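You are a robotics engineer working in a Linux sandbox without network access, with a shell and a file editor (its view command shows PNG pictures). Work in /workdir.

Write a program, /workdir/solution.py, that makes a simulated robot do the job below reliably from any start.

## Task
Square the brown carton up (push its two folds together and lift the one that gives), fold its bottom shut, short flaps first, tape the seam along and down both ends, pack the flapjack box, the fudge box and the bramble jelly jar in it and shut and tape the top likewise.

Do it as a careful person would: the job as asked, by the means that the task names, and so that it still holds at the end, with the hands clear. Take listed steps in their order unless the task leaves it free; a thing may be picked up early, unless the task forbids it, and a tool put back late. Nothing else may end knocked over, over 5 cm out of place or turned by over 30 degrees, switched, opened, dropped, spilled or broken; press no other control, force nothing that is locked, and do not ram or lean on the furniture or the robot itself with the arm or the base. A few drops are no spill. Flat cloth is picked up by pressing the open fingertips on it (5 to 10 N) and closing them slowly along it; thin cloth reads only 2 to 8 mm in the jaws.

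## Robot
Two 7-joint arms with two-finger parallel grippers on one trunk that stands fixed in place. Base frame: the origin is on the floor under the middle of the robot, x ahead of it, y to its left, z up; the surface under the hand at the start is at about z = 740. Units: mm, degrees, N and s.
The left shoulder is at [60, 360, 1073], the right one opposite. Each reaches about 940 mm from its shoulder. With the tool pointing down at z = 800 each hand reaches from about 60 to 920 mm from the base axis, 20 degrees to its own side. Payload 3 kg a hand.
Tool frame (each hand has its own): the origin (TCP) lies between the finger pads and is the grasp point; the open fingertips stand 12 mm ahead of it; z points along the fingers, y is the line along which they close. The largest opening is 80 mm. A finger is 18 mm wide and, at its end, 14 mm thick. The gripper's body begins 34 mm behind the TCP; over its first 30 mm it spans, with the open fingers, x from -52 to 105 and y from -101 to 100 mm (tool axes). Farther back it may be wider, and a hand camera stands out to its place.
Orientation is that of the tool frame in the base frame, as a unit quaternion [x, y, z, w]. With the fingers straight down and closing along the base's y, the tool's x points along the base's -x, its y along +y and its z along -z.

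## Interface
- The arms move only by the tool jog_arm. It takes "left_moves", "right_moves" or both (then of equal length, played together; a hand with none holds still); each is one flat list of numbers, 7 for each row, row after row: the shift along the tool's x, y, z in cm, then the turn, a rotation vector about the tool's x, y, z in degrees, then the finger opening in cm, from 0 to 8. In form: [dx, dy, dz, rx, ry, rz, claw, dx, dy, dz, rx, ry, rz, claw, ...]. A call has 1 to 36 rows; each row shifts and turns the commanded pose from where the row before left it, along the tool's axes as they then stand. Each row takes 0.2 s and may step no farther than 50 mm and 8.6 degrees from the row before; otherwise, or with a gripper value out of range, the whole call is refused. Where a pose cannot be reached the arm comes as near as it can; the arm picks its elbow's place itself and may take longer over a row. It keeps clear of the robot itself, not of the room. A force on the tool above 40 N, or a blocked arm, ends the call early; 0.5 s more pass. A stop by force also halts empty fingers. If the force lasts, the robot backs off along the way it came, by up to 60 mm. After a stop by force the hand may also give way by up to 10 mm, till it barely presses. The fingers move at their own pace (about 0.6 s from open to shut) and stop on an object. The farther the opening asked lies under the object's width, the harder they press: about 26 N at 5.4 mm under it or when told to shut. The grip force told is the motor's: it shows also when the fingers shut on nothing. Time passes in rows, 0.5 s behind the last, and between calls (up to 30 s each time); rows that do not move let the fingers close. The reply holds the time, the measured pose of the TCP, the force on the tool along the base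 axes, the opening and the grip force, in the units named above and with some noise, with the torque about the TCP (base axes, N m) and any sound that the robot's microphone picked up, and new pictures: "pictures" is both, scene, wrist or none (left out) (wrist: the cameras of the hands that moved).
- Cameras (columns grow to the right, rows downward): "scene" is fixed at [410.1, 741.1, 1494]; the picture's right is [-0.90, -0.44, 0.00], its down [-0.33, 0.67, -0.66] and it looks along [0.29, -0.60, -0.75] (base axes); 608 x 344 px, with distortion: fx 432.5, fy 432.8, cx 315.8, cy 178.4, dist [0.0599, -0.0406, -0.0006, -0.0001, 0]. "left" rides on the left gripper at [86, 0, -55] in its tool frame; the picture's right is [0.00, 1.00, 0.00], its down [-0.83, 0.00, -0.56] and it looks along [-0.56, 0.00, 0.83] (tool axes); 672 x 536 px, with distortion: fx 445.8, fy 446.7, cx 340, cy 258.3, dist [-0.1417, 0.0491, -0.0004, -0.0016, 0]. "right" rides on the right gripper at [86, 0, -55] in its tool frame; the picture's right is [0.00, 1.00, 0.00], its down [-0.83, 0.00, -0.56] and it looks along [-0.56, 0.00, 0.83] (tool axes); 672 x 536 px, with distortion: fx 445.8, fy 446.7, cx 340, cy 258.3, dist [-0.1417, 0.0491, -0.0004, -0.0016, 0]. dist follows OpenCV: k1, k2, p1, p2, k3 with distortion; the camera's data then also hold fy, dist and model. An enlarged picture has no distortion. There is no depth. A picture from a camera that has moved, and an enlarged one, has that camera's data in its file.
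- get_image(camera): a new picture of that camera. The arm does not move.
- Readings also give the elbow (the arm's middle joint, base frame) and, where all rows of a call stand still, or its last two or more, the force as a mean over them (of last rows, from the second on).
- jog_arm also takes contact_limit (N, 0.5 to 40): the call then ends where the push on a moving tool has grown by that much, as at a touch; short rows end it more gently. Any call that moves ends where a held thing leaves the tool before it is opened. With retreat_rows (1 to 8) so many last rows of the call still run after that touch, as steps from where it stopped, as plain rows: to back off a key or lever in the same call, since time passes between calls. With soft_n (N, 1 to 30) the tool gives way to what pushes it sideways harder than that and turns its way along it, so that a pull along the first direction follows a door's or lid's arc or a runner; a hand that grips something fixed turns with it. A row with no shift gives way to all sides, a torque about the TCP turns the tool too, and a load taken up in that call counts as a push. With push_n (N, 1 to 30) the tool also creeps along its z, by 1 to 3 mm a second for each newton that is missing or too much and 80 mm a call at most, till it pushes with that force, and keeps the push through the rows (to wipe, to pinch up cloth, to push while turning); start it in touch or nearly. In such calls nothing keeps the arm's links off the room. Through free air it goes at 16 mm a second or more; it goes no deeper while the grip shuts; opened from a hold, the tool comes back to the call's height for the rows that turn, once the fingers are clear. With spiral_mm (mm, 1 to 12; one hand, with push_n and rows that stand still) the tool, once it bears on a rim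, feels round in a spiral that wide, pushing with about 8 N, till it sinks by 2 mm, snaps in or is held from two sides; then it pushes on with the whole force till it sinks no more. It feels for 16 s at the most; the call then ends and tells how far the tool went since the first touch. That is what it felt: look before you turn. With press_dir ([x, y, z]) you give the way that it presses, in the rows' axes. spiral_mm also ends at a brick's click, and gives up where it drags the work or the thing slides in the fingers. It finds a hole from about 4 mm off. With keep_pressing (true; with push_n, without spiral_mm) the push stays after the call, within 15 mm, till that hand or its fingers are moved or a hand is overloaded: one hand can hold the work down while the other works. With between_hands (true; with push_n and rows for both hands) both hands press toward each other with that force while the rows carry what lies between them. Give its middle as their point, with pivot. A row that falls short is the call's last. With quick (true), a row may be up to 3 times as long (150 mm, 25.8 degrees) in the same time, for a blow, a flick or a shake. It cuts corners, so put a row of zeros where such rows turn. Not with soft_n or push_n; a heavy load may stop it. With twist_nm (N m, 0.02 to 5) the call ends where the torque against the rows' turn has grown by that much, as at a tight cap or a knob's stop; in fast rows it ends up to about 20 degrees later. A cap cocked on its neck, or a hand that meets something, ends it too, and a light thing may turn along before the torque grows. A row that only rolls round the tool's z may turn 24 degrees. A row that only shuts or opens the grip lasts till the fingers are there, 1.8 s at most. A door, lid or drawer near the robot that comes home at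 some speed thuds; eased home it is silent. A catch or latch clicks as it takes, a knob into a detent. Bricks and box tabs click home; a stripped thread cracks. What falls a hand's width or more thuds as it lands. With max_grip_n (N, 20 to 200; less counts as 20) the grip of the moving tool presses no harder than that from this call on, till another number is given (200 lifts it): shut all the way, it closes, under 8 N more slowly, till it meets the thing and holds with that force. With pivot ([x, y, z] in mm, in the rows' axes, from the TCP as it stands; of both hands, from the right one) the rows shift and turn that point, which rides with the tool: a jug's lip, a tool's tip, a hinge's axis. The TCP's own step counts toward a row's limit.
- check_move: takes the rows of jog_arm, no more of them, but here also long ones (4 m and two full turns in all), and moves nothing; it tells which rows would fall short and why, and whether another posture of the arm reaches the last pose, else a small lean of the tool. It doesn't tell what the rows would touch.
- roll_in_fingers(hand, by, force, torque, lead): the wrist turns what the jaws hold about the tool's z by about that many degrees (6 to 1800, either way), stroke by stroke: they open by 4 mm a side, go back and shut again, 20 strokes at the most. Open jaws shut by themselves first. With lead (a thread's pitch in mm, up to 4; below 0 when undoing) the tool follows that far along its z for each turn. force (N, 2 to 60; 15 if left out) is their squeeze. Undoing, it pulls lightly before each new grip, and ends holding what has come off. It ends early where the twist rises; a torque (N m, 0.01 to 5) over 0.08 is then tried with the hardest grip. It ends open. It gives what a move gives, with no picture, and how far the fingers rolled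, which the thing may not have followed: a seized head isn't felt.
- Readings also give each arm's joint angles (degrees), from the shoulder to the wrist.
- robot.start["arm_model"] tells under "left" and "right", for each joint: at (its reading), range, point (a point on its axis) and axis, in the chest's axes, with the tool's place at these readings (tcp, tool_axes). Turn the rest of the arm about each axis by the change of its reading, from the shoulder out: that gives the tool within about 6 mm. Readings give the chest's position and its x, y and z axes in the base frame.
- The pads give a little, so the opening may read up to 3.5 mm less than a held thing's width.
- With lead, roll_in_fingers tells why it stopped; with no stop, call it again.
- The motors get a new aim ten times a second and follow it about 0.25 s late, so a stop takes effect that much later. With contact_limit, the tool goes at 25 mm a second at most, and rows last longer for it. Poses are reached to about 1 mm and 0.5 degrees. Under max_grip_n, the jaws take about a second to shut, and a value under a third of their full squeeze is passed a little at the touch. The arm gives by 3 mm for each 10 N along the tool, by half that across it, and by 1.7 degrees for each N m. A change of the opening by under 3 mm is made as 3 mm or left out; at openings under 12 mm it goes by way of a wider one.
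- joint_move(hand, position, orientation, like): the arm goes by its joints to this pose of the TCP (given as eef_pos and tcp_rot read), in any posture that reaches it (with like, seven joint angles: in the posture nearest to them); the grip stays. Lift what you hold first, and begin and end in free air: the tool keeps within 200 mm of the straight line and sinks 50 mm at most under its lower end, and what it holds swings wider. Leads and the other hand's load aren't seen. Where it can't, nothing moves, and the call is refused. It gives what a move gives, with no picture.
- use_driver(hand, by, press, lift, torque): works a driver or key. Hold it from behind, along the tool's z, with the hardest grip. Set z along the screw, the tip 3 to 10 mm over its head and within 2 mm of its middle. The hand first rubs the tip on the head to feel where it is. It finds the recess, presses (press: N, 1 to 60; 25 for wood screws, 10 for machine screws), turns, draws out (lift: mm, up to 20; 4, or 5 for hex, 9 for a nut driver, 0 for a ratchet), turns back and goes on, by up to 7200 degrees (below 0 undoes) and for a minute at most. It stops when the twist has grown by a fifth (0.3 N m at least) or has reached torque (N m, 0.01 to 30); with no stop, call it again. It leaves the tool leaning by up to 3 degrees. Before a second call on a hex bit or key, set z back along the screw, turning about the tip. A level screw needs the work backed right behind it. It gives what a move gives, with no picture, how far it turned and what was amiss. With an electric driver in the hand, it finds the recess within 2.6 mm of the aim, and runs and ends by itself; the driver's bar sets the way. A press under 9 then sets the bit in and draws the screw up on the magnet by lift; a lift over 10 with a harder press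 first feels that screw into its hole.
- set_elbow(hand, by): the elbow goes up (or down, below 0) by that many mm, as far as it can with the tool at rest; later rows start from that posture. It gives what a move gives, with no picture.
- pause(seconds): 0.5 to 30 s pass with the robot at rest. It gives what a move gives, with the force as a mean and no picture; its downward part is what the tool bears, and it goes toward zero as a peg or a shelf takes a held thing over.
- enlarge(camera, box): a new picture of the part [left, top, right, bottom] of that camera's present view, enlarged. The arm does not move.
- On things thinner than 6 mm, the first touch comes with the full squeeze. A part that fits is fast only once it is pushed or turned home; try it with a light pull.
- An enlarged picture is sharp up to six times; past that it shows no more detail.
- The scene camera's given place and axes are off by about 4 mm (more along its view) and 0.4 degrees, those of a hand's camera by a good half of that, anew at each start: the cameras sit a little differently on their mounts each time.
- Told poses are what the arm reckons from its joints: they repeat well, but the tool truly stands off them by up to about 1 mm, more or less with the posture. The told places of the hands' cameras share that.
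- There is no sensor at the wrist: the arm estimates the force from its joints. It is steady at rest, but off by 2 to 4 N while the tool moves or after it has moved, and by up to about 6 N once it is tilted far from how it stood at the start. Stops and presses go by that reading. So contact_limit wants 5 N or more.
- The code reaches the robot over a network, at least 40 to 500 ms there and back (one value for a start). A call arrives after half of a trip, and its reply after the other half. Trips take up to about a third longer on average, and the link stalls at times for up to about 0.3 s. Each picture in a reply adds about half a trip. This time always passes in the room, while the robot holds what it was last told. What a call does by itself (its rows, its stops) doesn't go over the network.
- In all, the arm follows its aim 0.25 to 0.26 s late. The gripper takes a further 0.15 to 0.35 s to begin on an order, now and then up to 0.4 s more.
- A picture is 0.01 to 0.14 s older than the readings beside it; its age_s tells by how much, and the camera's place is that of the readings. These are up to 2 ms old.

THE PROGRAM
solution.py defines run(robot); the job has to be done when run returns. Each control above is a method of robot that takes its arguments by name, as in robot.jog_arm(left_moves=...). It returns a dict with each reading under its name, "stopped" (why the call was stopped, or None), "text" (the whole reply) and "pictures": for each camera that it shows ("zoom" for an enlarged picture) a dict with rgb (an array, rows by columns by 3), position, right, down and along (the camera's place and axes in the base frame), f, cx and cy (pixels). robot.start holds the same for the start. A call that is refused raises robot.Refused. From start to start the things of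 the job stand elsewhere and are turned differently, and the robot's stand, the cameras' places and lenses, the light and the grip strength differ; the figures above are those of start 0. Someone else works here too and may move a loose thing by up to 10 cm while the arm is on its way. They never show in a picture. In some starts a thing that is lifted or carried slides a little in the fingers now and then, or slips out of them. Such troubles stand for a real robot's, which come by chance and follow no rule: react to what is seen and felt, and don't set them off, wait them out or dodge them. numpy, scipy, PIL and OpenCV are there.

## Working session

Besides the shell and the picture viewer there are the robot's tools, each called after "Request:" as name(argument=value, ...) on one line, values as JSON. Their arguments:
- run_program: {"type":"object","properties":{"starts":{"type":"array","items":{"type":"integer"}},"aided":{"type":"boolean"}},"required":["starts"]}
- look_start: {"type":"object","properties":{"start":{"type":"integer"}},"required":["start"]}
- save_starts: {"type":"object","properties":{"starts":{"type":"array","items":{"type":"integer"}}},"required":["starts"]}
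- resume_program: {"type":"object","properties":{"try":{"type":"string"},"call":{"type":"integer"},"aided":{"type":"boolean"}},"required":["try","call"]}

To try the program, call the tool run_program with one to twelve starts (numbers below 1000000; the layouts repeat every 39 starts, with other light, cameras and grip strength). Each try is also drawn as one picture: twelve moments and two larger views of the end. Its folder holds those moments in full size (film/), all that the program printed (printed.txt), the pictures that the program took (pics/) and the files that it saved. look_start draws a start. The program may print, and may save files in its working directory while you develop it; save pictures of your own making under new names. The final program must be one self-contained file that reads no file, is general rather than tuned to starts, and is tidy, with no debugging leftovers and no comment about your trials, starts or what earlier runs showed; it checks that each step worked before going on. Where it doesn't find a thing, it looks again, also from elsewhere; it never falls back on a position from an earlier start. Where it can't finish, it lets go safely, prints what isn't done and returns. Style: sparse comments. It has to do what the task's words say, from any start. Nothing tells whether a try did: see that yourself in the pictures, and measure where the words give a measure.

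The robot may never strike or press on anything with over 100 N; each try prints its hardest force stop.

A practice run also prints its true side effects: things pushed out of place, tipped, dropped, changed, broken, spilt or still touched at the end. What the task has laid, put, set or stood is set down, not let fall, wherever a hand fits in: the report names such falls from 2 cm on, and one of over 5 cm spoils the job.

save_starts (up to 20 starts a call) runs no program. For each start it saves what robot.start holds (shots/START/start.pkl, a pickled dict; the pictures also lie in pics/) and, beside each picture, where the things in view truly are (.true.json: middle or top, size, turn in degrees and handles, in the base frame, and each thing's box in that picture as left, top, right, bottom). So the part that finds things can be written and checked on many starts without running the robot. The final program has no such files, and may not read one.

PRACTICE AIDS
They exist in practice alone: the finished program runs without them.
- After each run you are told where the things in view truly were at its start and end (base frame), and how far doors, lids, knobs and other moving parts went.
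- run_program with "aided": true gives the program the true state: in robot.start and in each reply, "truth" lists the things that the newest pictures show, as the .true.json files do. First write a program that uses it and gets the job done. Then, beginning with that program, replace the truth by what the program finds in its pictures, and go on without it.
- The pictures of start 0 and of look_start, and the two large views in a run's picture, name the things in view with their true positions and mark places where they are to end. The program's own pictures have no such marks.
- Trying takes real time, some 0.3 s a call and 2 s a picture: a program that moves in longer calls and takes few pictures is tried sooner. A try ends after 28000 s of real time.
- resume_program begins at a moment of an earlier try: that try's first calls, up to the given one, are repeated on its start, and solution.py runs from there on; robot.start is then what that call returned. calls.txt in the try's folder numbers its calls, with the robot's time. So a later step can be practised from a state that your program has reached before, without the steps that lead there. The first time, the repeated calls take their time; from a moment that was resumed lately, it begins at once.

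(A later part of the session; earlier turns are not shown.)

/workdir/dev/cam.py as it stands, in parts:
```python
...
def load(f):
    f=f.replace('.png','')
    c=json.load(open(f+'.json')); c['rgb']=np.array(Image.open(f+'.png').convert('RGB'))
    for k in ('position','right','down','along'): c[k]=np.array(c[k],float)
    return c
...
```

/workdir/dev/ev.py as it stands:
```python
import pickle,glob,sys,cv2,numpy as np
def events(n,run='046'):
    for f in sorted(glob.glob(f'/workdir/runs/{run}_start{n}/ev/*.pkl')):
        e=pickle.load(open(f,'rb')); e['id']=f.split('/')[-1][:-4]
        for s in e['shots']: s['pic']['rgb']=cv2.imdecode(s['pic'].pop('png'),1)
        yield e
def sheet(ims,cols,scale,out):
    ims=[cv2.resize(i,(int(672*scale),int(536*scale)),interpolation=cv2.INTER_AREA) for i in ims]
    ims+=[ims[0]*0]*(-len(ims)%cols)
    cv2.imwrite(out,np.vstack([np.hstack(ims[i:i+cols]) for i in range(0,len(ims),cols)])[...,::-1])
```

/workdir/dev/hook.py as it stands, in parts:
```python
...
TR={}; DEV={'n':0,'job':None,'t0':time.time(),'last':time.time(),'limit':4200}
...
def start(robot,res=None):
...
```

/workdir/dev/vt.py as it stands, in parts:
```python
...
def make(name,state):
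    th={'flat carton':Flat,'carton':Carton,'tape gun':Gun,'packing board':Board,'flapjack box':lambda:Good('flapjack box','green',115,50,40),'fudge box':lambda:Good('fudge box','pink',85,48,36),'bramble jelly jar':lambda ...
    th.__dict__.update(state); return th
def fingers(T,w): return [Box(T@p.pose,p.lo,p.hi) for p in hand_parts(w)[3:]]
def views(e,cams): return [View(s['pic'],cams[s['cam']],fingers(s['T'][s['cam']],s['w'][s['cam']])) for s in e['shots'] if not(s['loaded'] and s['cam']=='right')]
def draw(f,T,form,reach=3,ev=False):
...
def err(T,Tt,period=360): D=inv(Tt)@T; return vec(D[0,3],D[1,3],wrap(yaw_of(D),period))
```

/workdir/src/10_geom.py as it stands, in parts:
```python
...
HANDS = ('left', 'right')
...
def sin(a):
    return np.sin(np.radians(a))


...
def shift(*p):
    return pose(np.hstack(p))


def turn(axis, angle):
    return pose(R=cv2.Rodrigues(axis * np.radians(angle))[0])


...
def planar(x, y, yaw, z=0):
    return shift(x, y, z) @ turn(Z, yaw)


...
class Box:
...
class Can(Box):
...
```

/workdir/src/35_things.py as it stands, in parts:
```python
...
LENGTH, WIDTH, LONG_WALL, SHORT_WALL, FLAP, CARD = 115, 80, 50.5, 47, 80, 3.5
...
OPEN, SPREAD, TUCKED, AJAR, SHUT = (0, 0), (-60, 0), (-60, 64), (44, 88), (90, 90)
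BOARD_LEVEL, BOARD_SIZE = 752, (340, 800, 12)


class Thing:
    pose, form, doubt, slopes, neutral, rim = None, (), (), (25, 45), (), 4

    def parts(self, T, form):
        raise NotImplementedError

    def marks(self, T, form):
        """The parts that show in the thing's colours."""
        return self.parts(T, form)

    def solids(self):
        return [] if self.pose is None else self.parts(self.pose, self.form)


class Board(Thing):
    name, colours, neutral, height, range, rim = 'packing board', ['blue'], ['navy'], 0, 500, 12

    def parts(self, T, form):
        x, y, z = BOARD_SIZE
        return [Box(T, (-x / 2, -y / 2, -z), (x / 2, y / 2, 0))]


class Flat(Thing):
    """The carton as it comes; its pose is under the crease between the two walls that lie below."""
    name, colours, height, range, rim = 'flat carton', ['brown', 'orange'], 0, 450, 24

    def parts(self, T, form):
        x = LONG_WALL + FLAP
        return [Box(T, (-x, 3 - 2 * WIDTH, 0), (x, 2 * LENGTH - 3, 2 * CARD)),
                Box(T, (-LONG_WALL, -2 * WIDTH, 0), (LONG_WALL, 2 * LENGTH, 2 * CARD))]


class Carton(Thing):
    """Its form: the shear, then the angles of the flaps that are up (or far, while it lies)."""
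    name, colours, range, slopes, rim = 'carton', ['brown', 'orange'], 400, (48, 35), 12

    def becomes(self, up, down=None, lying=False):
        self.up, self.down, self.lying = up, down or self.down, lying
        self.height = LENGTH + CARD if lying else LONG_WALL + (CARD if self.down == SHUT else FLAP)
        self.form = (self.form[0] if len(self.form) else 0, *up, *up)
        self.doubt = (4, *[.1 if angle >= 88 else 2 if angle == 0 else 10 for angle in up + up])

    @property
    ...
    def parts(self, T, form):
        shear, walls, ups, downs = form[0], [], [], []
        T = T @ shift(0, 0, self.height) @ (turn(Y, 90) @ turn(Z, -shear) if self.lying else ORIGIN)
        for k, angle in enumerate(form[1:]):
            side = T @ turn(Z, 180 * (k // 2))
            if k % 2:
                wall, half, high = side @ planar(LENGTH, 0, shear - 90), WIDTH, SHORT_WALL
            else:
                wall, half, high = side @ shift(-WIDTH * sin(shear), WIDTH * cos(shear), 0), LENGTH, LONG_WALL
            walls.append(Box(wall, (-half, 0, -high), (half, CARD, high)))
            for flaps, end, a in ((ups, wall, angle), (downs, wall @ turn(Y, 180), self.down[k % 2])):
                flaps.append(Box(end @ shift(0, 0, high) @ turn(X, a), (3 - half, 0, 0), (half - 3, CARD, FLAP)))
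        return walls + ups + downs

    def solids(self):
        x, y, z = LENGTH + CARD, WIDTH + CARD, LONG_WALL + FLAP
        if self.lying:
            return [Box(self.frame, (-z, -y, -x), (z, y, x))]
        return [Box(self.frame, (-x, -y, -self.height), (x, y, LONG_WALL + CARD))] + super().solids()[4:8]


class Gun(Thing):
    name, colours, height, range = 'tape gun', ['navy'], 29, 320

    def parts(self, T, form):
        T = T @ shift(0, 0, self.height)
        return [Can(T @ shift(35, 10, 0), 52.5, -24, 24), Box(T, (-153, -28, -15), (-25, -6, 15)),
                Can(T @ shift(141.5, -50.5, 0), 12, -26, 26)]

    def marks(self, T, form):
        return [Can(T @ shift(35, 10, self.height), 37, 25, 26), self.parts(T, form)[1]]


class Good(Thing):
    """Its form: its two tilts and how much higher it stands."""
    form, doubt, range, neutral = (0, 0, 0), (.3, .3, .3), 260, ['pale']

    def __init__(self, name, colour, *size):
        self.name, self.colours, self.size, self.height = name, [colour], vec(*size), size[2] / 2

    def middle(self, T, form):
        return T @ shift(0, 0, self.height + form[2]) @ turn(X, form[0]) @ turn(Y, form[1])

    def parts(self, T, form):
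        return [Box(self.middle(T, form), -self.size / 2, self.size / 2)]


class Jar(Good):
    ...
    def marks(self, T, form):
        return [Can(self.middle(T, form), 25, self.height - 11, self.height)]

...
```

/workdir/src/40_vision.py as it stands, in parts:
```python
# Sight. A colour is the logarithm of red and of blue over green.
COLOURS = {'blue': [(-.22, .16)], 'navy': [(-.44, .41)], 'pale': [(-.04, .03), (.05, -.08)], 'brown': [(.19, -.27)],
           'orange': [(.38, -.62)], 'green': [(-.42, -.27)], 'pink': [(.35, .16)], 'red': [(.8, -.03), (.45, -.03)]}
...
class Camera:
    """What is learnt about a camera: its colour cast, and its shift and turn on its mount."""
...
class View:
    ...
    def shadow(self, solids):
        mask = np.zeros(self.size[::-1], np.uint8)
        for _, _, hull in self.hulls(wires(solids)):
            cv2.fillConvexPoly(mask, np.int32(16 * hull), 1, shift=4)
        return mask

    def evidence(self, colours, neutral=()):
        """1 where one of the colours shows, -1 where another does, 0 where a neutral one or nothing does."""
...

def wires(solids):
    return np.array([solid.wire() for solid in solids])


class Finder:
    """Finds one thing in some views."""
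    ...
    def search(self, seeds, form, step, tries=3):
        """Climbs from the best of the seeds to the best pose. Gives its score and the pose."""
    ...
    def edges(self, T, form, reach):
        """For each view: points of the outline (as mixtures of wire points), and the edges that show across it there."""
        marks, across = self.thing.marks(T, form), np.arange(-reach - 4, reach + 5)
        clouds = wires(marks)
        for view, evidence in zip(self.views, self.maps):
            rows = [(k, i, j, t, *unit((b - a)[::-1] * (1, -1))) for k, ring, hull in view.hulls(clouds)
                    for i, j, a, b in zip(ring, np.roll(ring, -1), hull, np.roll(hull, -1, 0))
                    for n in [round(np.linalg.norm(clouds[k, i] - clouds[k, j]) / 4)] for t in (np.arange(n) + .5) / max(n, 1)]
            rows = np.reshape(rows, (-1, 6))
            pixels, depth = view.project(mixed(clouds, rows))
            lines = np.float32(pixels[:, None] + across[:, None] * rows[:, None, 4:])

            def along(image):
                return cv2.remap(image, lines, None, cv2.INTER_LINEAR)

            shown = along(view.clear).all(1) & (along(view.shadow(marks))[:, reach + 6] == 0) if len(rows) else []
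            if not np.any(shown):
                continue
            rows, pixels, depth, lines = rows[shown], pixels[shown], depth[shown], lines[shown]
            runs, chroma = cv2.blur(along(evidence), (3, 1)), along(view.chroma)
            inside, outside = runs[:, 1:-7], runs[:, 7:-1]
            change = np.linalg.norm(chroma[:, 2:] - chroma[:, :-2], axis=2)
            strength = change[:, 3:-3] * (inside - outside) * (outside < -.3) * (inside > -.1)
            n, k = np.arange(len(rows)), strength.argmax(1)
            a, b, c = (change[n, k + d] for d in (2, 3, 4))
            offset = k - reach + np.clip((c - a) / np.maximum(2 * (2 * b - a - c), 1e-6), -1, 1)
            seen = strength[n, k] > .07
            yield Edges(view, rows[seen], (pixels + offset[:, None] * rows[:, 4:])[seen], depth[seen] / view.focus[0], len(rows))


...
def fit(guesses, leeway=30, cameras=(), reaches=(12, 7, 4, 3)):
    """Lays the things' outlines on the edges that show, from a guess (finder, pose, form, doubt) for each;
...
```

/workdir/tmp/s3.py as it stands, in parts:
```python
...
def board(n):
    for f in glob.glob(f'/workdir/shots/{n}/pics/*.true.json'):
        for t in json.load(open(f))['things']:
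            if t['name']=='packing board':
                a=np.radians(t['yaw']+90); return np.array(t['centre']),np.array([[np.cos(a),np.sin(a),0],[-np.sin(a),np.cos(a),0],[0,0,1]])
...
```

View /workdir/tmp/m.png

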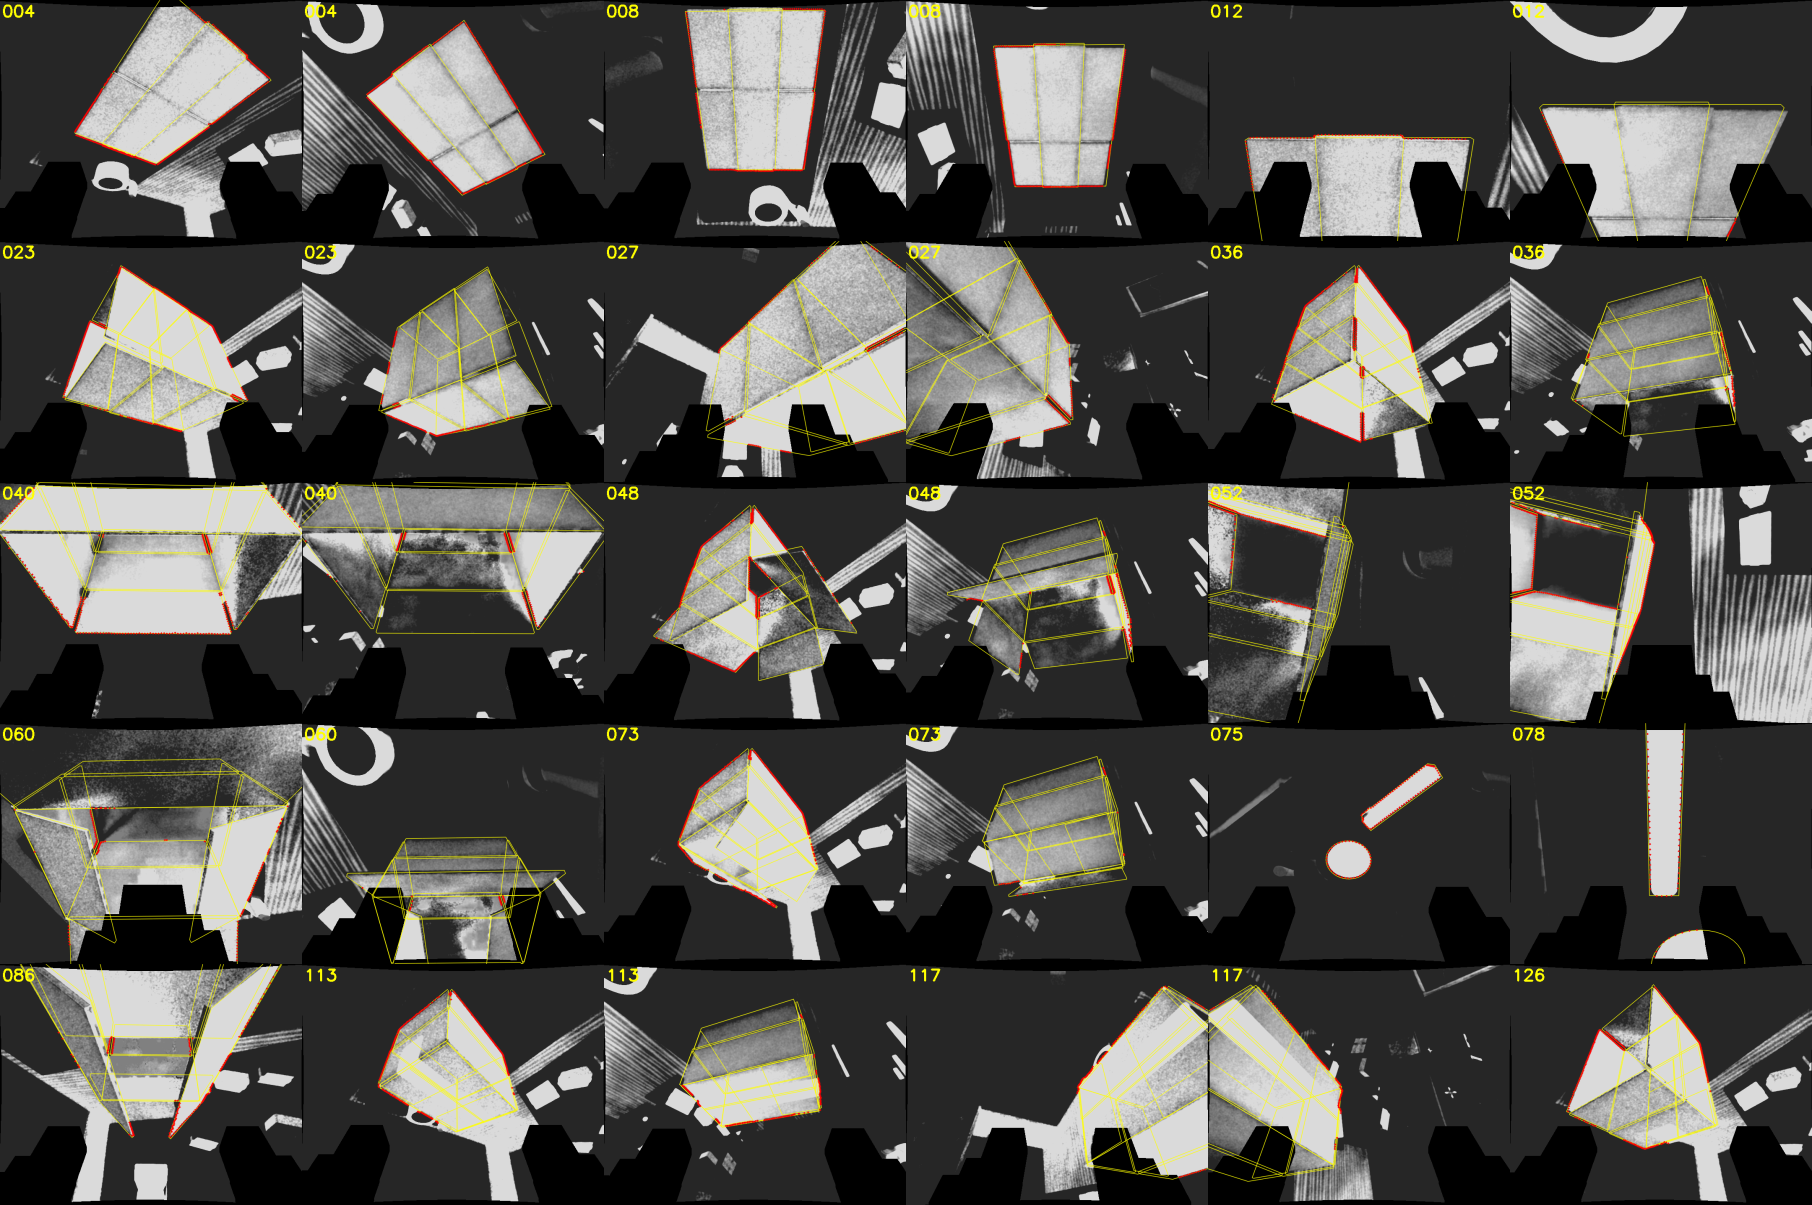

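```bash
cd /workdir; python3 - <<'E'
p='/workdir/src/40_vision.py'; s=open(p).read()
s=s.replace("'pale': [(-.04, .03), (.05, -.08)],","'grey': [(-.02, .02)], 'beige': [(.08, -.13)],")
s=s.replace("'brown': [(.19, -.27)]","'brown': [(.2, -.29)]")
s=s.replace("* (outside < -.3) * (inside > -.1)","* (inside > -.3)")
s=s.replace('''def wires(''','''def balance(views, board):
    """Sets the cameras' casts so that the board has its colour."""
    for camera in {view.camera for view in views}:
        seen = np.vstack([view.chroma[view.shadow(board.solids()) * view.evidence(board.colours, board.neutral) > .5]
                          for view in views if view.camera is camera])
        if len(seen) > 3000:
            camera.cast = np.float32(np.median(seen, 0) - COLOURS['blue'][0])


def wires(''')
open(p,'w').write(s)
p='/workdir/src/35_things.py'; s=open(p).read()
s=s.replace("260, ['pale']","260, ['grey', 'beige']")
s=s.replace("name, colours, height, range, rim = 'flat carton', ['brown', 'orange'], 0, 450, 24","name, colours, neutral, height, range, rim = 'flat carton', ['brown'], ['beige'], 0, 450, 24")
s=s.replace("name, colours, range, slopes, rim = 'carton', ['brown', 'orange'], 400, (48, 35), 12","name, colours, neutral, range, slopes, rim = 'carton', ['brown', 'orange'], ['beige'], 400, (48, 35), 12")
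open(p,'w').write(s)
E
cat >> dev/vt.py <<'E'
def calibrated(ev,verbose=True):
    cams={h:Camera() for h in HANDS}; V=views(ev[0],cams)+views(ev[1],cams)
    b=Board(); b.pose=ev[0]['board']; balance(V,b); fl=Flat()
    r=fit([(Finder(b,V),b.pose,(),()),(Finder(fl,V),ev[0]['truth'][0],(),())],cameras=list(cams.values()),reaches=(12,8,5,4,3))
    if verbose: print('board',err(r[0].pose,b.pose),r[0][2:],'flat',err(r[1].pose,ev[0]['truth'][0]),r[1][2:],[(c.cast*100,c.slip[:3],c.slip[3:]*10) for c in cams.values()])
    return cams,V,r,b,fl
E
cat > tmp/t1.py <<'E'
exec(open('/workdir/dev/vt.py').read())
ims=[]
for n in map(int,sys.argv[1:]):
    ev=list(events(n)); cams,V,r,b,fl=calibrated(ev)
    ims+=draw(Finder(b,V),r[0].pose,(),ev=True)
    for e in ev:
        th=make(e['name'],e['state']); T,form=e['truth']; t=time.time(); V=views(e,cams); f=Finder(th,V); t1=time.time()
        r,=fit([(f,T,form,th.doubt)])
        print(n,e['id'],e['kind'][0],e['name'][:5],err(r.pose,T),r.form,'sp %.1f sh %.2f n %d'%r[2:])
        for im in draw(f,r.pose,r.form,ev=True): cv2.putText(im,e['id'],(5,40),0,1.3,(255,255,0),3); ims.append(im)
sheet(ims[:30],6,.45,'tmp/m.png'); sheet(ims[30:60],6,.45,'tmp/m2.png')
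E
OMP_NUM_THREADS=1 timeout 300 python3 tmp/t1.py 0 28 | cut -c1-330
```

```text
board [-1.5 -3.5 -0.3] (np.float64(0.7756033486900699), np.float64(0.844488188976378), np.int64(1287)) flat [-2.3 -1.1 -0.2] (np.float64(0.6147348572888915), np.float64(0.5), np.int64(632)) [(array([-6.1,  3. ], dtype=float32), array([ 0.1, -0. , -1.8]), array([-1. ,  1.7, -0.6])), (array([-5.5,  4.6], dtype=float32), array([ 0.
0 004 l flat  [-2.4 -1.3 -0.2] [] sp 0.3 sh 0.49 n 314
0 008 l flat  [ 0.2 -1.6  0.6] [] sp 0.4 sh 0.45 n 280
0 012 c flat  [ 1.4 -0.5  1. ] [] sp 0.5 sh 0.48 n 125
0 023 l carto [-3.1 -1.   0.5] [ 4.6  0.4  0.  -0.6  0.1] sp 0.4 sh 0.65 n 475
0 027 c carto [0.1 1.4 0.3] [ 3.8 -0.4  0.  -1.   0.7] sp 2.3 sh 0.40 n 136
0 036 l carto [-0.7 -1.4  0. ] [ 0.8  0.7 -0.9 -3.2 -0.2] sp 0.3 sh 0.66 n 511
0 040 c carto [-1.3 -0.7 -0.1] [ 1.4 -1.1 -0.9 -2.4 -0.9] sp 0.7 sh 0.38 n 277
0 048 l carto [-0.5 -1.3  0.2] [  0.7 -60.2   0.5 -54.1  -0.3] sp 0.3 sh 0.55 n 553
0 052 c carto [ 0.3 -0.1  0.1] [  1.3 -60.4  -0.  -58.4   1.1] sp 0.2 sh 0.69 n 552
0 060 c carto [-2.2 -1.  -0.2] [  0.9 -60.   62.7 -58.6  62.5] sp 0.4 sh 0.46 n 272
0 073 l carto [-2.4 -0.7 -0.1] [ 0.5 44.4 88.  42.9 88. ] sp 0.3 sh 0.52 n 392
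0 075 l tape  [-0.3  0.6 -0.5] [] sp 0.6 sh 0.70 n 92
0 078 c tape  [1.9 1.5 0. ] [] sp 1.3 sh 0.95 n 69
0 086 c carto [ 2.5  0.4 -0.1] [ 1.4 43.4 88.  42.4 88. ] sp 2.5 sh 0.35 n 126
0 113 l carto [-1.3 -0.7 -0.7] [ 0.1 90.  90.  90.  90. ] sp 0.3 sh 0.44 n 383
0 117 c carto [-0.7 -0.5 -0.2] [ 0.6 90.  90.  90.  90. ] sp 0.9 sh 0.46 n 171
0 126 l carto [-1.4 -1.   0.1] [ 0.1 90.  90.  90.  90. ] sp 0.4 sh 0.57 n 419
0 130 c carto [ 3.6  0.5 -3.9] [-0.2 90.  90.  90.  90. ] sp 0.7 sh 0.71 n 175
0 139 l carto [-1.5 -1.4 -0.2] [ 0.1  0.4 -0.2 -0.1 -0.2] sp 0.4 sh 0.66 n 413
0 143 c carto [-2.2 -0.5 -0. ] [ 0.1 -0.1  0.5  0.1 -0.3] sp 0.7 sh 0.47 n 233
0 151 l carto [-1.7 -1.4 -0.3] [  0.4 -58.4   1.6 -58.4  -0.4] sp 0.4 sh 0.50 n 358
0 153 l flapj [1.7 1.3 0.2] [-0. -0. -0.] sp 0.5 sh 0.85 n 86
0 156 c flapj [ 2.2 -0.2  0.1] [ 0. -0.  0.] sp 0.7 sh 1.00 n 82
0 168 l fudge [-0.6 -2.1  0.6] [ 0. -0.  0.] sp 0.6 sh 0.94 n 84
0 171 c fudge [-1.5  0.2 -0.1] [ 0.  -0.   0.1] sp 0.5 sh 1.00 n 87
0 183 l bramb [-0.7 -2.   0.3] [ 0.  0. -0.] sp 0.9 sh 0.85 n 41
0 186 c bramb [-0.  -1.7 -1.2] [ 0.  0. -0.] sp 0.8 sh 0.96 n 46
0 200 c carto [ 0.   0.3 -0.9] [  0.5 -51.   -0.2 -51.4   0. ] sp 0.6 sh 0.86 n 249
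0 208 c carto [-1.8 -1.7 -0.2] [  0.2 -57.3  68.2 -57.9  68.2] sp 0.4 sh 0.81 n 288
0 221 l carto [-1.7 -1.9 -0.2] [ 0.3 44.  88.  45.1 88. ] sp 0.3 sh 0.63 n 422
0 223 l tape  [ 0.1  0.  -0.3] [] sp 0.6 sh 0.66 n 88
0 226 c tape  [2.1 1.4 0.4] [] sp 1.3 sh 0.95 n 69
0 234 c carto [-4.  -1.5 -0.4] [ 0.6 41.9 88.  43.8 88. ] sp 2.1 sh 0.52 n 162
0 261 l carto [-2.2 -2.4  0.2] [-0. 90. 90. 90. 90.] sp 0.3 sh 0.61 n 452
board [ 0.7 -3.   0.3] (np.float64(0.769153086299783), np.float64(0.7662082514734774), np.int64(1170)) flat [1.5 0.6 0.4] (np.float64(0.6363987198581458), np.float64(0.43923076923076926), np.int64(571)) [(array([ 4.3, -4.3], dtype=float32), array([ 0.6, -0.7,  1.9]), array([-0.5, -0.3, -0.5])), (array([ 8.1, -4.5], dtype=float32
28 004 l flat  [1.8 0.9 0.3] [] sp 0.4 sh 0.44 n 273
28 008 l flat  [-1.  -0.8 -0.3] [] sp 0.4 sh 0.50 n 310
28 011 c flat  [3.8 0.1 1.1] [] sp 0.5 sh 0.31 n 161
28 019 l flat  [ 1.6 -0.1  0.7] [] sp 0.3 sh 0.41 n 255
28 023 c flat  [-3.6  1.8 -1. ] [] sp 0.5 sh 0.71 n 183
28 034 l carto [-0.9 -3.3  0.4] [ 3.2 -1.9  0.  -0.4  0.8] sp 0.4 sh 0.67 n 477
28 038 c carto [ 2.   1.3 -0.1] [ 3.3 -0.5  0.  -1.7  0.1] sp 1.6 sh 0.69 n 231
28 047 l carto [1.2 0.3 0.1] [ 0.1 -0.3 -0.6 -1.7 -0.2] sp 0.3 sh 0.68 n 529
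28 051 c carto [-0.2 -0.1 -0.3] [ 0.8 -1.4 -1.2 -2.5 -0.5] sp 0.6 sh 0.54 n 347
28 059 l carto [ 1.4 -0.3  0.1] [ -0.3 -57.3   0.9 -57.   -0.3] sp 0.3 sh 0.55 n 550
28 063 c carto [1.  0.5 0.5] [  0.4 -61.8  -0.7 -50.6   0.1] sp 0.2 sh 0.75 n 588
28 071 c carto [-1.3 -0.1  0.8] [ -0.3 -60.   61.6 -59.6  61.5] sp 0.4 sh 0.63 n 353
28 084 l carto [ 0.3 -0.3  0.6] [-0.4 43.7 88.  44.  88. ] sp 0.4 sh 0.54 n 409
28 086 l tape  [ 1.  -0.1  1. ] [] sp 0.6 sh 0.67 n 89
28 089 c tape  [2.4 0.7 0.6] [] sp 1.3 sh 0.86 n 63
28 097 c carto [2.2 1.6 0.6] [ 0.2 43.6 88.  42.  88. ] sp 2.1 sh 0.42 n 152
28 125 l carto [ 0.7 -0.2  0. ] [-0.3 90.  90.  90.  90. ] sp 0.3 sh 0.52 n 453
28 129 c carto [-0.1  1.2 -0.1] [ 0.3 90.  90.  90.  90. ] sp 0.8 sh 0.50 n 124
28 138 l carto [-0.2  0.   0.2] [-0.2 90.  90.  90.  90. ] sp 0.3 sh 0.67 n 481
28 142 c carto [5.8 1.2 3.6] [ 0.7 90.  90.  90.  90. ] sp 0.8 sh 0.44 n 121
28 151 l carto [ 0.2 -0.5  0.3] [-0.1  1.6  0.3 -0.4 -0. ] sp 0.4 sh 0.64 n 405
28 155 c carto [-0.6  0.5 -0.1] [-0.   0.5  0.4 -0.   1.1] sp 0.6 sh 0.55 n 267
28 163 l carto [-0.1  0.  -0.6] [  1.  -60.1   1.1 -58.   -0.2] sp 0.4 sh 0.45 n 324
28 165 l flapj [ 0.5 -0.6 -0.4] [ 0. -0.  0.] sp 0.5 sh 1.00 n 102
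28 168 c flapj [ 0.5  1.  -0.4] [ 0. -0.  0.] sp 0.7 sh 1.00 n 82
28 184 l fudge [-0.5  0.5 -0.2] [-0. -0.  0.] sp 0.7 sh 1.00 n 84
28 187 c fudge [0.  1.  0.1] [ 0.  -0.   0.1] sp 0.5 sh 1.00 n 86
28 199 l bramb [ 0.5 -0.7 -1.3] [ 0.  0. -0.] sp 0.9 sh 0.79 n 38
28 202 c bramb [-0.8 -0.3  0.8] [ 0. -0. -0.] sp 1.0 sh 0.92 n 44
28 216 c carto [ 0.9  0.2 -0.1] [  0.6 -61.9  -0.3 -54.2  -0.6] sp 0.6 sh 0.72 n 208
28 224 c carto [ 0.1 -0.6 -0.1] [ -0.1 -61.2  68.4 -58.4  68.7] sp 0.4 sh 0.87 n 308
```

```bash
cd /workdir; cat > tmp/t2.py <<'E'
exec(open('/workdir/dev/vt.py').read())
class F2(Flat):
    def marks(s,T,f): return [Box(T,(-130.5-f[0],-157-f[1],0),(130.5+f[2],227+f[3],7+f[6])),Box(T,(-50.5,-160-f[4],0),(50.5,230+f[5],7+f[6]))]
class B2(Board):
    def marks(s,T,f): return [Box(T,(-170-f[0],-400-f[1],-12),(170+f[0],400+f[1],0))]
class G2(Gun):
    def marks(s,T,f): T=T@shift(0,0,29); return [Can(T@shift(35+f[0],10+f[1],0),37+f[2],25+f[3],26+f[3]),Box(T,(-153+f[4],-28+f[5],-15+f[6]),(-25+f[7],-6+f[8],15+f[9]))]
class J2(Jar):
    def marks(s,T,f): return [Can(s.middle(T,(0,0,0)),25+f[0],s.height-11+f[1],s.height+f[2])]
ims=[]
for n in map(int,sys.argv[1:]):
    ev=list(events(n)); cams,V,r,b,fl=calibrated(ev,0)
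    G=[(Finder(B2(),V),b.pose,np.zeros(2),[3]*2),(Finder(F2(),V+views(ev[2],cams)),ev[0]['truth'][0],np.zeros(7),[3]*7)]
    ge=[e for e in ev if e['name']=='tape gun'][:2]; G+=[(Finder(G2(),views(ge[0],cams)+views(ge[1],cams)),ge[0]['truth'][0],np.zeros(10),[3]*10)]
    je=[e for e in ev if e['name'].startswith('bram')][:2]
    if je: G+=[(Finder(J2('j','red',52,52,63),views(je[0],cams)+views(je[1],cams)),je[0]['truth'][0],np.zeros(3),[3]*3)]
    k=len(G)
    for e in [e for e in ev if e['name']=='carton' and e['kind']=='locate'][:4]:
        th=make(e['name'],e['state']); G+=[(Finder(th,views(e,cams)),*e['truth'],th.doubt)]
    R=fit(G,leeway=.6,cameras=list(cams.values()),reaches=(10,8,6,5,4,3))
    for g,r in list(zip(G,R))[:k]: print(n,g[0].thing.name[:5],err(r.pose,g[1]),r.form,'sh %.2f'%r.share)
    print('  ',[(c.slip[:3],c.slip[3:]*10) for c in cams.values()])
    if not ims: ims=draw(G[1][0],R[1].pose,R[1].form)
sheet(ims,3,.9,'tmp/m.png')
E
OMP_NUM_THREADS=1 timeout 500 python3 tmp/t2.py 0 28 7 31
```

```text
0 packi [-0.2 -0.4 -0.3] [-1.  -1.9] sh 0.84
0 flat  [-0.1 -0.1 -0.3] [ 1.6  1.2  1.5 -1.   1.7  0.3  5.5] sh 0.65
0 tape  [ 0.1 -0.1 -0.1] [ 1.  -0.8 -0.2 -0.4  1.3  0.2  1.1  0.6 -1.8 -0.7] sh 0.93
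0 j [-0. -0. -0.] [-0.8 -0.3 -0.5] sh 0.93
   [(array([ 1.3, -0.9, -0.3]), array([-0.6,  2.3, -0.3])), (array([-2. ,  0.3, -1.9]), array([-3.6,  1.5,  2.2]))]
28 packi [0.2 0.2 0.2] [-1.1 -2.6] sh 0.79
28 flat  [ 0.2 -0.2 -0. ] [-0.4  0.4  3.9 -1.3  1.4 -1.   4.2] sh 0.68
28 tape  [ 0.1 -0.1  0.1] [ 0.6 -0.4 -0.4 -0.2  1.4  0.2 -0.9  0.9 -1.7 -1. ] sh 0.89
28 j [-0.1  0.  -0. ] [-0.7 -0.3 -0.7] sh 0.89
   [(array([ 0.9, -1.1,  3. ]), array([ 0.7, -0.8,  0. ])), (array([-0.4,  0.2, -4. ]), array([-1.6,  0.5,  1.4]))]
7 packi [ 0.   0.2 -0.1] [-1.2 -1.9] sh 0.71
7 flat  [ 0.1 -0.   0.6] [ 1.6  0.3  1.5 -0.5  1.2  1.   5.1] sh 0.56
7 tape  [ 0.2 -0.1  0. ] [ 1.5 -1.  -0.2 -0.6  1.5 -0.1  0.2  0.9 -2.  -1.3] sh 0.84
   [(array([ 1.1, -0.2, -2.1]), array([-0.3,  2.3,  3.8])), (array([ 1.1, -0.2, -0.9]), array([-2.7,  2. ,  1.6]))]
31 packi [-0.7 -0.  -0.2] [-1.1 -1.4] sh 0.84
31 flat  [-0.   0.1 -0. ] [1.  0.  1.4 1.3 0.7 2.4 5.4] sh 0.71
31 tape  [ 0.1 -0.1 -0. ] [ 1.2 -1.  -0.3 -0.3  1.6  0.2  0.9  0.8 -2.  -0.4] sh 0.95
   [(array([-0.2, -0.6,  0. ]), array([0.7, 2.8, 1.1])), (array([-0.4, -0.3, -0.5]), array([-0.4,  1.2, -0.3]))]
```

View /workdir/tmp/m.png

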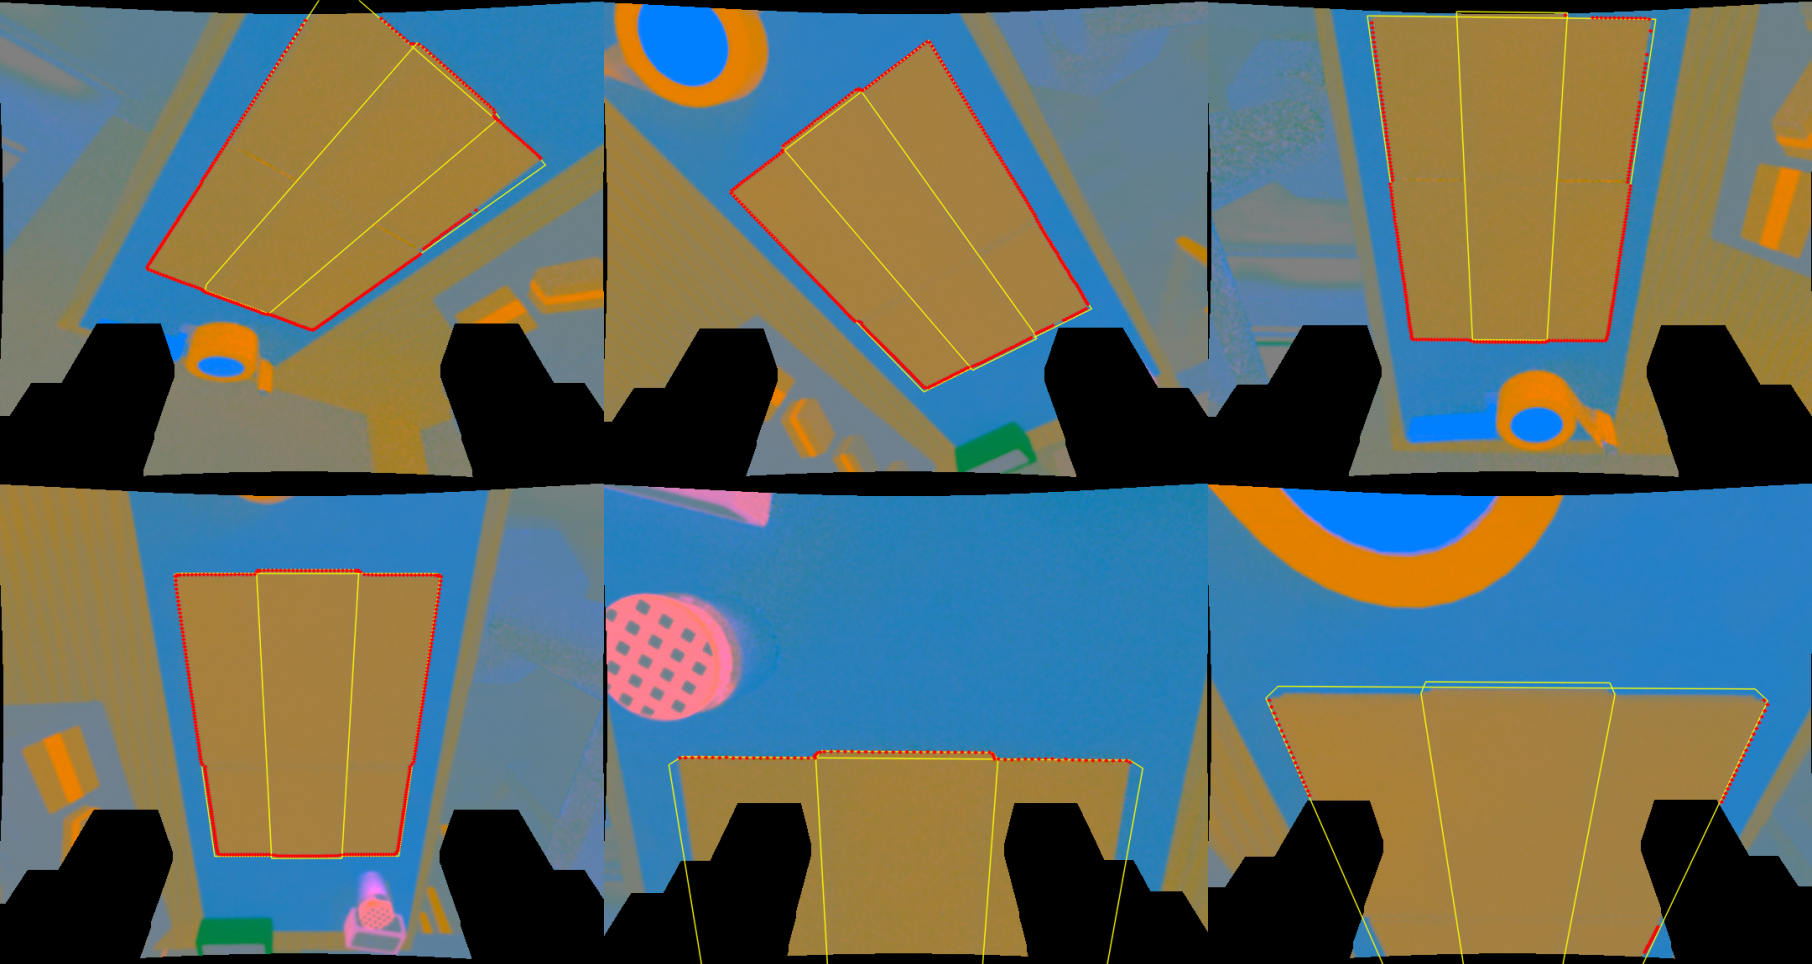

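```bash
cd /workdir; python3 - <<'E'
p='/workdir/src/35_things.py'; s=open(p).read()
a=s.index('class Thing:'); b=s.index('class Carton(')
s=s[:a]+'''class Thing:
    pose, form, doubt, views = None, (), (), ()
    # For finding it: the colours that tell nothing, the rim round its outline, and the steps of a search.
    neutral, rim, step, yaws = (), 4, 50, (-25, 0, 25)
    slopes, watchers = (25, 45), HANDS

    def parts(self, T, form):
        raise NotImplementedError

    def marks(self, T, form):
        """The parts that show in the thing's colours."""
        return self.parts(T, form)

    def solids(self):
        return [] if self.pose is None else self.parts(self.pose, self.form)


class Board(Thing):
    name, colours, neutral, height, range, rim = 'packing board', ['blue'], ['navy'], 0, 500, 12

    def parts(self, T, form):
        x, y, z = BOARD_SIZE
        return [Box(T, (-x / 2, -y / 2, -z), (x / 2, y / 2, 0))]


class Flat(Thing):
    """The carton as it comes; its pose is under the crease between the two walls that lie below."""
    name, colours, neutral, height, range, rim = 'flat carton', ['brown'], ['beige'], 0, 450, 24

    def parts(self, T, form):
        x = LONG_WALL + FLAP
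        return [Box(T, (-x, -2 * WIDTH, 0), (x, 2 * LENGTH, 2 * CARD))]

    def marks(self, T, form):
        gape = 2 * WIDTH * sin(2)
        panels = [(0, 0, 0, LENGTH, LONG_WALL), (-2 * WIDTH, gape, -2, WIDTH, SHORT_WALL),
                  (-2 * WIDTH, CARD + gape, 0, LENGTH, LONG_WALL), (2 * (LENGTH - WIDTH), CARD + gape, -2, WIDTH, SHORT_WALL)]
        return [Box(T @ shift(0, y, z) @ turn(X, slope), (-x, inset, 0), (x, 2 * half - inset, CARD))
                for y, z, slope, half, high in panels for x, inset in ((high, 0), (high + FLAP, 3))]


'''+s[b:]
s=s.replace("BOARD_LEVEL, BOARD_SIZE = 752, (340, 800, 12)","BOARD_LEVEL, BOARD_SIZE = 752, (338, 797, 12)")
s=s.replace("name, colours, height, range = 'tape gun', ['navy'], 29, 320","name, colours, height, range, step, watchers = 'tape gun', ['navy'], 29, 320, 25, ['right']")
s=s.replace("return [Can(T @ shift(35, 10, self.height), 37, 25, 26), self.parts(T, form)[1]]","T = T @ shift(0, 0, self.height)\n        return [Can(T @ shift(36, 9.2, 0), 36.8, 24.6, 25.6), Box(T, (-151.5, -27.8, -14.6), (-24.2, -7.9, 14.1))]")
s=s.replace("25, self.height - 11, self.height)]","24.3, self.height - 11.3, self.height - .6)]")
s=s.replace("form, doubt, range, neutral = (0, 0, 0), (.3, .3, .3), 260, ['grey', 'beige']","form, range, neutral, step, yaws = (0, 0, 0), 260, ['grey', 'beige'], 30, (-45, 0, 45, 90)")
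open(p,'w').write(s)
E
cat > tmp/t3.py <<'E'
exec(open('/workdir/dev/vt.py').read())
import json
def truth(n):
    T={}
    for f in glob.glob(f'/workdir/shots/{n}/pics/*.true.json'):
        for a in json.load(open(f))['things']: T[a['name']]=a
    return T
ims=[]
for n in map(int,sys.argv[1:]):
    s=pickle.load(open(f'/workdir/shots/{n}/start.pkl','rb')); TR=truth(n); cams={h:Camera() for h in HANDS}; t=time.time()
    V=[View(s['pictures'][h],cams[h],fingers(pose(s[h+'_eef_pos'],Rotation.from_quat(s[h+'_tcp_rot']).as_matrix()),80)) for h in HANDS]
    fl,b=Flat(),Board(); f=Finder(fl,V)
    sc,T=f.search([planar(x,y,a,752) for x in range(350,900,80) for y in range(-700,500,80) for a in range(-60,61,30)],(),80)
    r,=fit([(f,T,(),())]); Tt=planar(*TR['brown carton']['centre'][:2],TR['brown carton']['yaw']+90,752)@shift(0,-115,0)
    g=Finder(b,V); sb,B=g.search([r.pose@planar(x,y,a) for x in (-50,0,50) for y in range(-80,161,40) for a in (-15,0,15)],(),50)
    rb,=fit([(g,B,(),())]); Bt=planar(*TR['packing board']['centre'][:2],TR['packing board']['yaw']+90,752) if 'packing board' in TR else rb.pose
    print(n,'flat %d'%sc,err(T,Tt),err(r.pose,Tt),'%.1f %.2f %d'%r[2:],'board',err(B,Bt),err(rb.pose,Bt),'%.1f %.2f %d'%rb[2:],'%.1fs'%(time.time()-t))
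E
OMP_NUM_THREADS=1 timeout 500 python3 tmp/t3.py $(seq 0 38)
```

```text
0 flat 5753 [-1.7 -4.6 -0. ] [-3.1 -2.7 -0.1] 0.3 0.73 413 board [-5.5 -4.7 -1.3] [-2.5 -2.6 -0.6] 0.5 0.60 276 1.1s
1 flat 12871 [ 3.1 -6.   0.4] [ 1.7 -5.2  0.3] 0.3 0.76 339 board [ 0.9 -1.9  0.7] [-0.8 -4.4  0.7] 0.5 0.72 353 0.9s
2 flat 7556 [ 1.6 -2.3  0.2] [-0.7 -3.  -0.1] 0.4 0.47 263 board [ 1.3  3.  -0.2] [ 0. -0.  0.] 0.5 0.72 467 1.0s
3 flat 7988 [2.5 0.7 0. ] [ 0.  -3.  -0.2] 0.3 0.83 438 board [ 1.8 -3.1 -0.1] [0. 0. 0.] 0.3 0.61 378 0.9s
4 flat 12758 [0.5 3.3 0.1] [ 1.6  3.1 -0.3] 0.4 0.60 315 board [-3.1 -3.8 -1.1] [-1.   2.4 -0.2] 0.5 0.60 264 0.9s
5 flat 9851 [ 1.3 -1.4  0.5] [-1.8  0.2 -0.2] 0.2 0.78 484 board [-1.4  3.6  0.6] [-1.   4.4  0.1] 0.4 0.58 335 1.0s
6 flat 12693 [2.9 2.5 0.2] [0.6 0.5 0.3] 0.3 0.91 508 board [-154.2 -453.5  -32.1] [-114.  -487.2  -21.6] 7.2 0.05 10 1.1s
7 flat 14991 [-3.1 -1.8  0. ] [-0.2 -1.4  0.3] 0.4 0.76 313 board [-4.7 -4.4 -1. ] [-3.7 -2.  -0.1] 0.4 0.71 323 0.9s
8 flat 12795 [-1.  -3.  -0.3] [ 2.2 -2.4 -0.3] 0.3 0.71 374 board [-1.5  1.6 -1.1] [ 1.  -2.1 -0.5] 0.3 0.82 424 0.9s
9 flat 5003 [-1.  -1.5  0.1] [-2.9 -2.9  0. ] 0.3 0.78 347 board [0.3 1.6 0. ] [-2.   1.1  0.2] 0.5 0.47 240 0.9s
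10 flat 10527 [ 1.8 -1.8 -1.6] [ 1.1 -1.9 -0.5] 0.3 0.88 457 board [ 2.8  4.1 -0.1] [ 1.8  1.5 -0.4] 0.4 0.58 314 1.2s
11 flat 9178 [-0.2 -0.8 -0.1] [ 2.7 -2.1  0.2] 0.3 0.82 269 board [-0.5  2.4 -0.6] [ 0.4  1.1 -0. ] 0.3 0.87 370 0.9s
12 flat 12095 [ 1.1 -1.1 -0.3] [-0.3 -0.2 -0.1] 0.4 0.37 241 board [1.4 3.5 0.2] [0.1 0.2 0. ] 0.4 0.40 267 1.0s
13 flat 14526 [ 2.2 -0.8  0. ] [ 0.8 -0.3  0.3] 0.3 0.59 390 board [-5.5 -4.5 -0.1] [ 1.3 -2.  -0.2] 0.5 0.46 236 0.9s
14 flat 12883 [ 3.  -2.4 -1.2] [ 2.5 -1.5 -0.3] 0.3 0.66 339 board [ 0.9 -2.5 -1.1] [ 1.3  0.8 -0.6] 0.5 0.39 168 0.9s
15 flat 9410 [-3.8 -1.8  0. ] [-1.  -1.6 -0.3] 0.3 0.83 338 board [-3.  -3.6 -0.7] [-1.7 -0.6 -0.6] 0.5 0.65 274 0.9s
16 flat 11485 [ 5.3 -0.3 -0.1] [ 4.2 -0.7  0.1] 0.3 0.72 368 board [-4.6  8.7 -0.7] [-1.   6.4  0.2] 0.4 0.75 356 0.9s
17 flat 13402 [-2.2  0.8  0. ] [-2.   2.3 -0.3] 0.2 0.65 457 board [-4.1  0.2 -0.7] [-1.2  2.4 -0.2] 0.3 0.88 478 0.9s
18 flat 9552 [0.4 1.5 0.4] [-1.1 -0.7  0.1] 0.3 0.62 335 board [ 0.5 -0.1  0.1] [-1.9  2.   0.4] 0.3 0.76 462 0.9s
19 flat 6708 [-2.5  3.   0. ] [-2.   1.6 -0.2] 0.4 0.50 307 board [-3.5  0.1  0.2] [-3.4  1.8  0.1] 0.3 0.77 505 0.9s
20 flat 7190 [ 1.5  1.  -0.5] [-1.5 -0.9 -0.3] 0.3 0.77 330 board [-4.8  3.7 -1.1] [-3.2  1.9 -0.4] 0.4 0.57 262 0.9s
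21 flat 11592 [ 1.5 -1.4 -0.9] [ 3.2 -2.5 -0.4] 0.3 0.59 359 board [ 2.4 -4.2 -0.8] [  2.3 -10.2  -0. ] 0.5 0.52 282 1.0s
22 flat 11627 [-3.4 -0.4 -0.8] [ 1.2 -3.5  0.5] 0.3 0.51 276 board [-1.4 -5.9 -0.7] [-0.9 -5.   0.3] 0.4 0.60 307 0.9s
23 flat 8255 [-1.9 -3.2 -1.4] [-1.3 -3.2 -0. ] 0.3 0.91 351 board [ -0.9 153.   -1.6] [ -4.2 158.3  -0.1] 1.5 0.38 160 0.9s
24 flat 14363 [3.3 1.2 0.2] [3.  0.2 0.6] 0.3 0.45 281 board [-91.8  10.1 -15.7] [-88.5   2.7 -17.4] 1.5 0.03 15 1.0s
25 flat 12675 [ 1.3 -1.2 -0.1] [ 1.3 -0.4 -0.4] 0.4 0.54 321 board [-0.1 -1.8 -0.7] [-0.   1.3 -0.6] 0.5 0.62 363 1.0s
26 flat 12688 [ 2.4  2.2 -0.8] [ 2.   0.7 -0.3] 0.3 0.63 297 board [ 4.3 -0.8 -0.3] [ 2.4  2.  -0.2] 0.6 0.76 396 1.0s
27 flat 11274 [-1.  -0.9 -0.9] [-0.3 -4.2 -0. ] 0.3 0.80 519 board [ 2.   1.8 -0. ] [ 1.  -0.1  0.1] 0.4 0.50 323 1.0s
28 flat 12652 [-1.  -1.4  0.5] [ 1.8 -0.5  0.4] 0.3 0.83 376 board [-335.7   46.2  -30.3] [-345.5   48.4  -32.2] 4.5 0.05 9 1.0s
29 flat 12218 [-2.7 -0.9 -0.6] [-4.  -1.9 -0.1] 0.3 0.58 261 board [-2.2 -3.4 -0.1] [-3.3 -1.3 -0.1] 0.6 0.68 358 1.0s
30 flat 5245 [-6.   0.1  0.1] [0.6 0.8 0.2] 0.4 0.61 234 board [-4.1 -0.7 -0.2] [-3.1  1.7  0.4] 0.5 0.49 200 0.9s
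31 flat 10765 [ 0.4 -0.3 -0.9] [ 0.7  0.4 -0.1] 0.4 0.86 419 board [ 1.  -7.4 -0.9] [ 0.3 -1.5 -0.4] 0.6 0.82 357 0.9s
32 flat 9996 [-5.3 -0.5 -1.1] [-0.5 -2.3 -0.1] 0.4 0.67 245 board [-94.4  24.  -17.5] [-93.6  22.1 -17.5] 1.5 0.04 18 0.9s
33 flat 10742 [ 0.2 -1.1 -0.1] [ 0.2 -0.   0.2] 0.2 0.76 459 board [2.5 1.2 0.6] [0.9 4.4 0.4] 0.4 0.62 397 1.0s
34 flat 12478 [-0.4  0.3  0.3] [ 3.4 -0.  -0. ] 0.4 0.65 229 board [-214.1   18.8   -6.8] [-177.9    0.7    0.4] 1.3 0.19 44 1.0s
35 flat 9266 [ 1.5  1.  -0.5] [-0.5 -0.  -0.2] 0.3 0.57 326 board [-0.7  3.3  0.2] [-0.7 -1.7  0.1] 0.4 0.67 392 0.9s
36 flat 6185 [-0.3  3.2 -0.9] [3.5 1.7 0.1] 0.3 0.79 328 board [-1.4  5.7 -0.2] [0.9 2.1 0.1] 0.4 0.62 290 0.9s
37 flat 7114 [-1.  -4.   0.7] [-1.7 -3.9  0.2] 0.3 0.62 316 board [-1.6 -0.6  0.6] [-2.  -0.6  0.6] 0.5 0.69 369 1.6s
38 flat 10148 [-1.6  3.8 -0.8] [-0.6  1.2 -0.4] 0.3 0.82 319 board [ 1.8 -1.8 -0.4] [-1.9  1.1 -0.9] 0.5 0.53 242 1.1s
```

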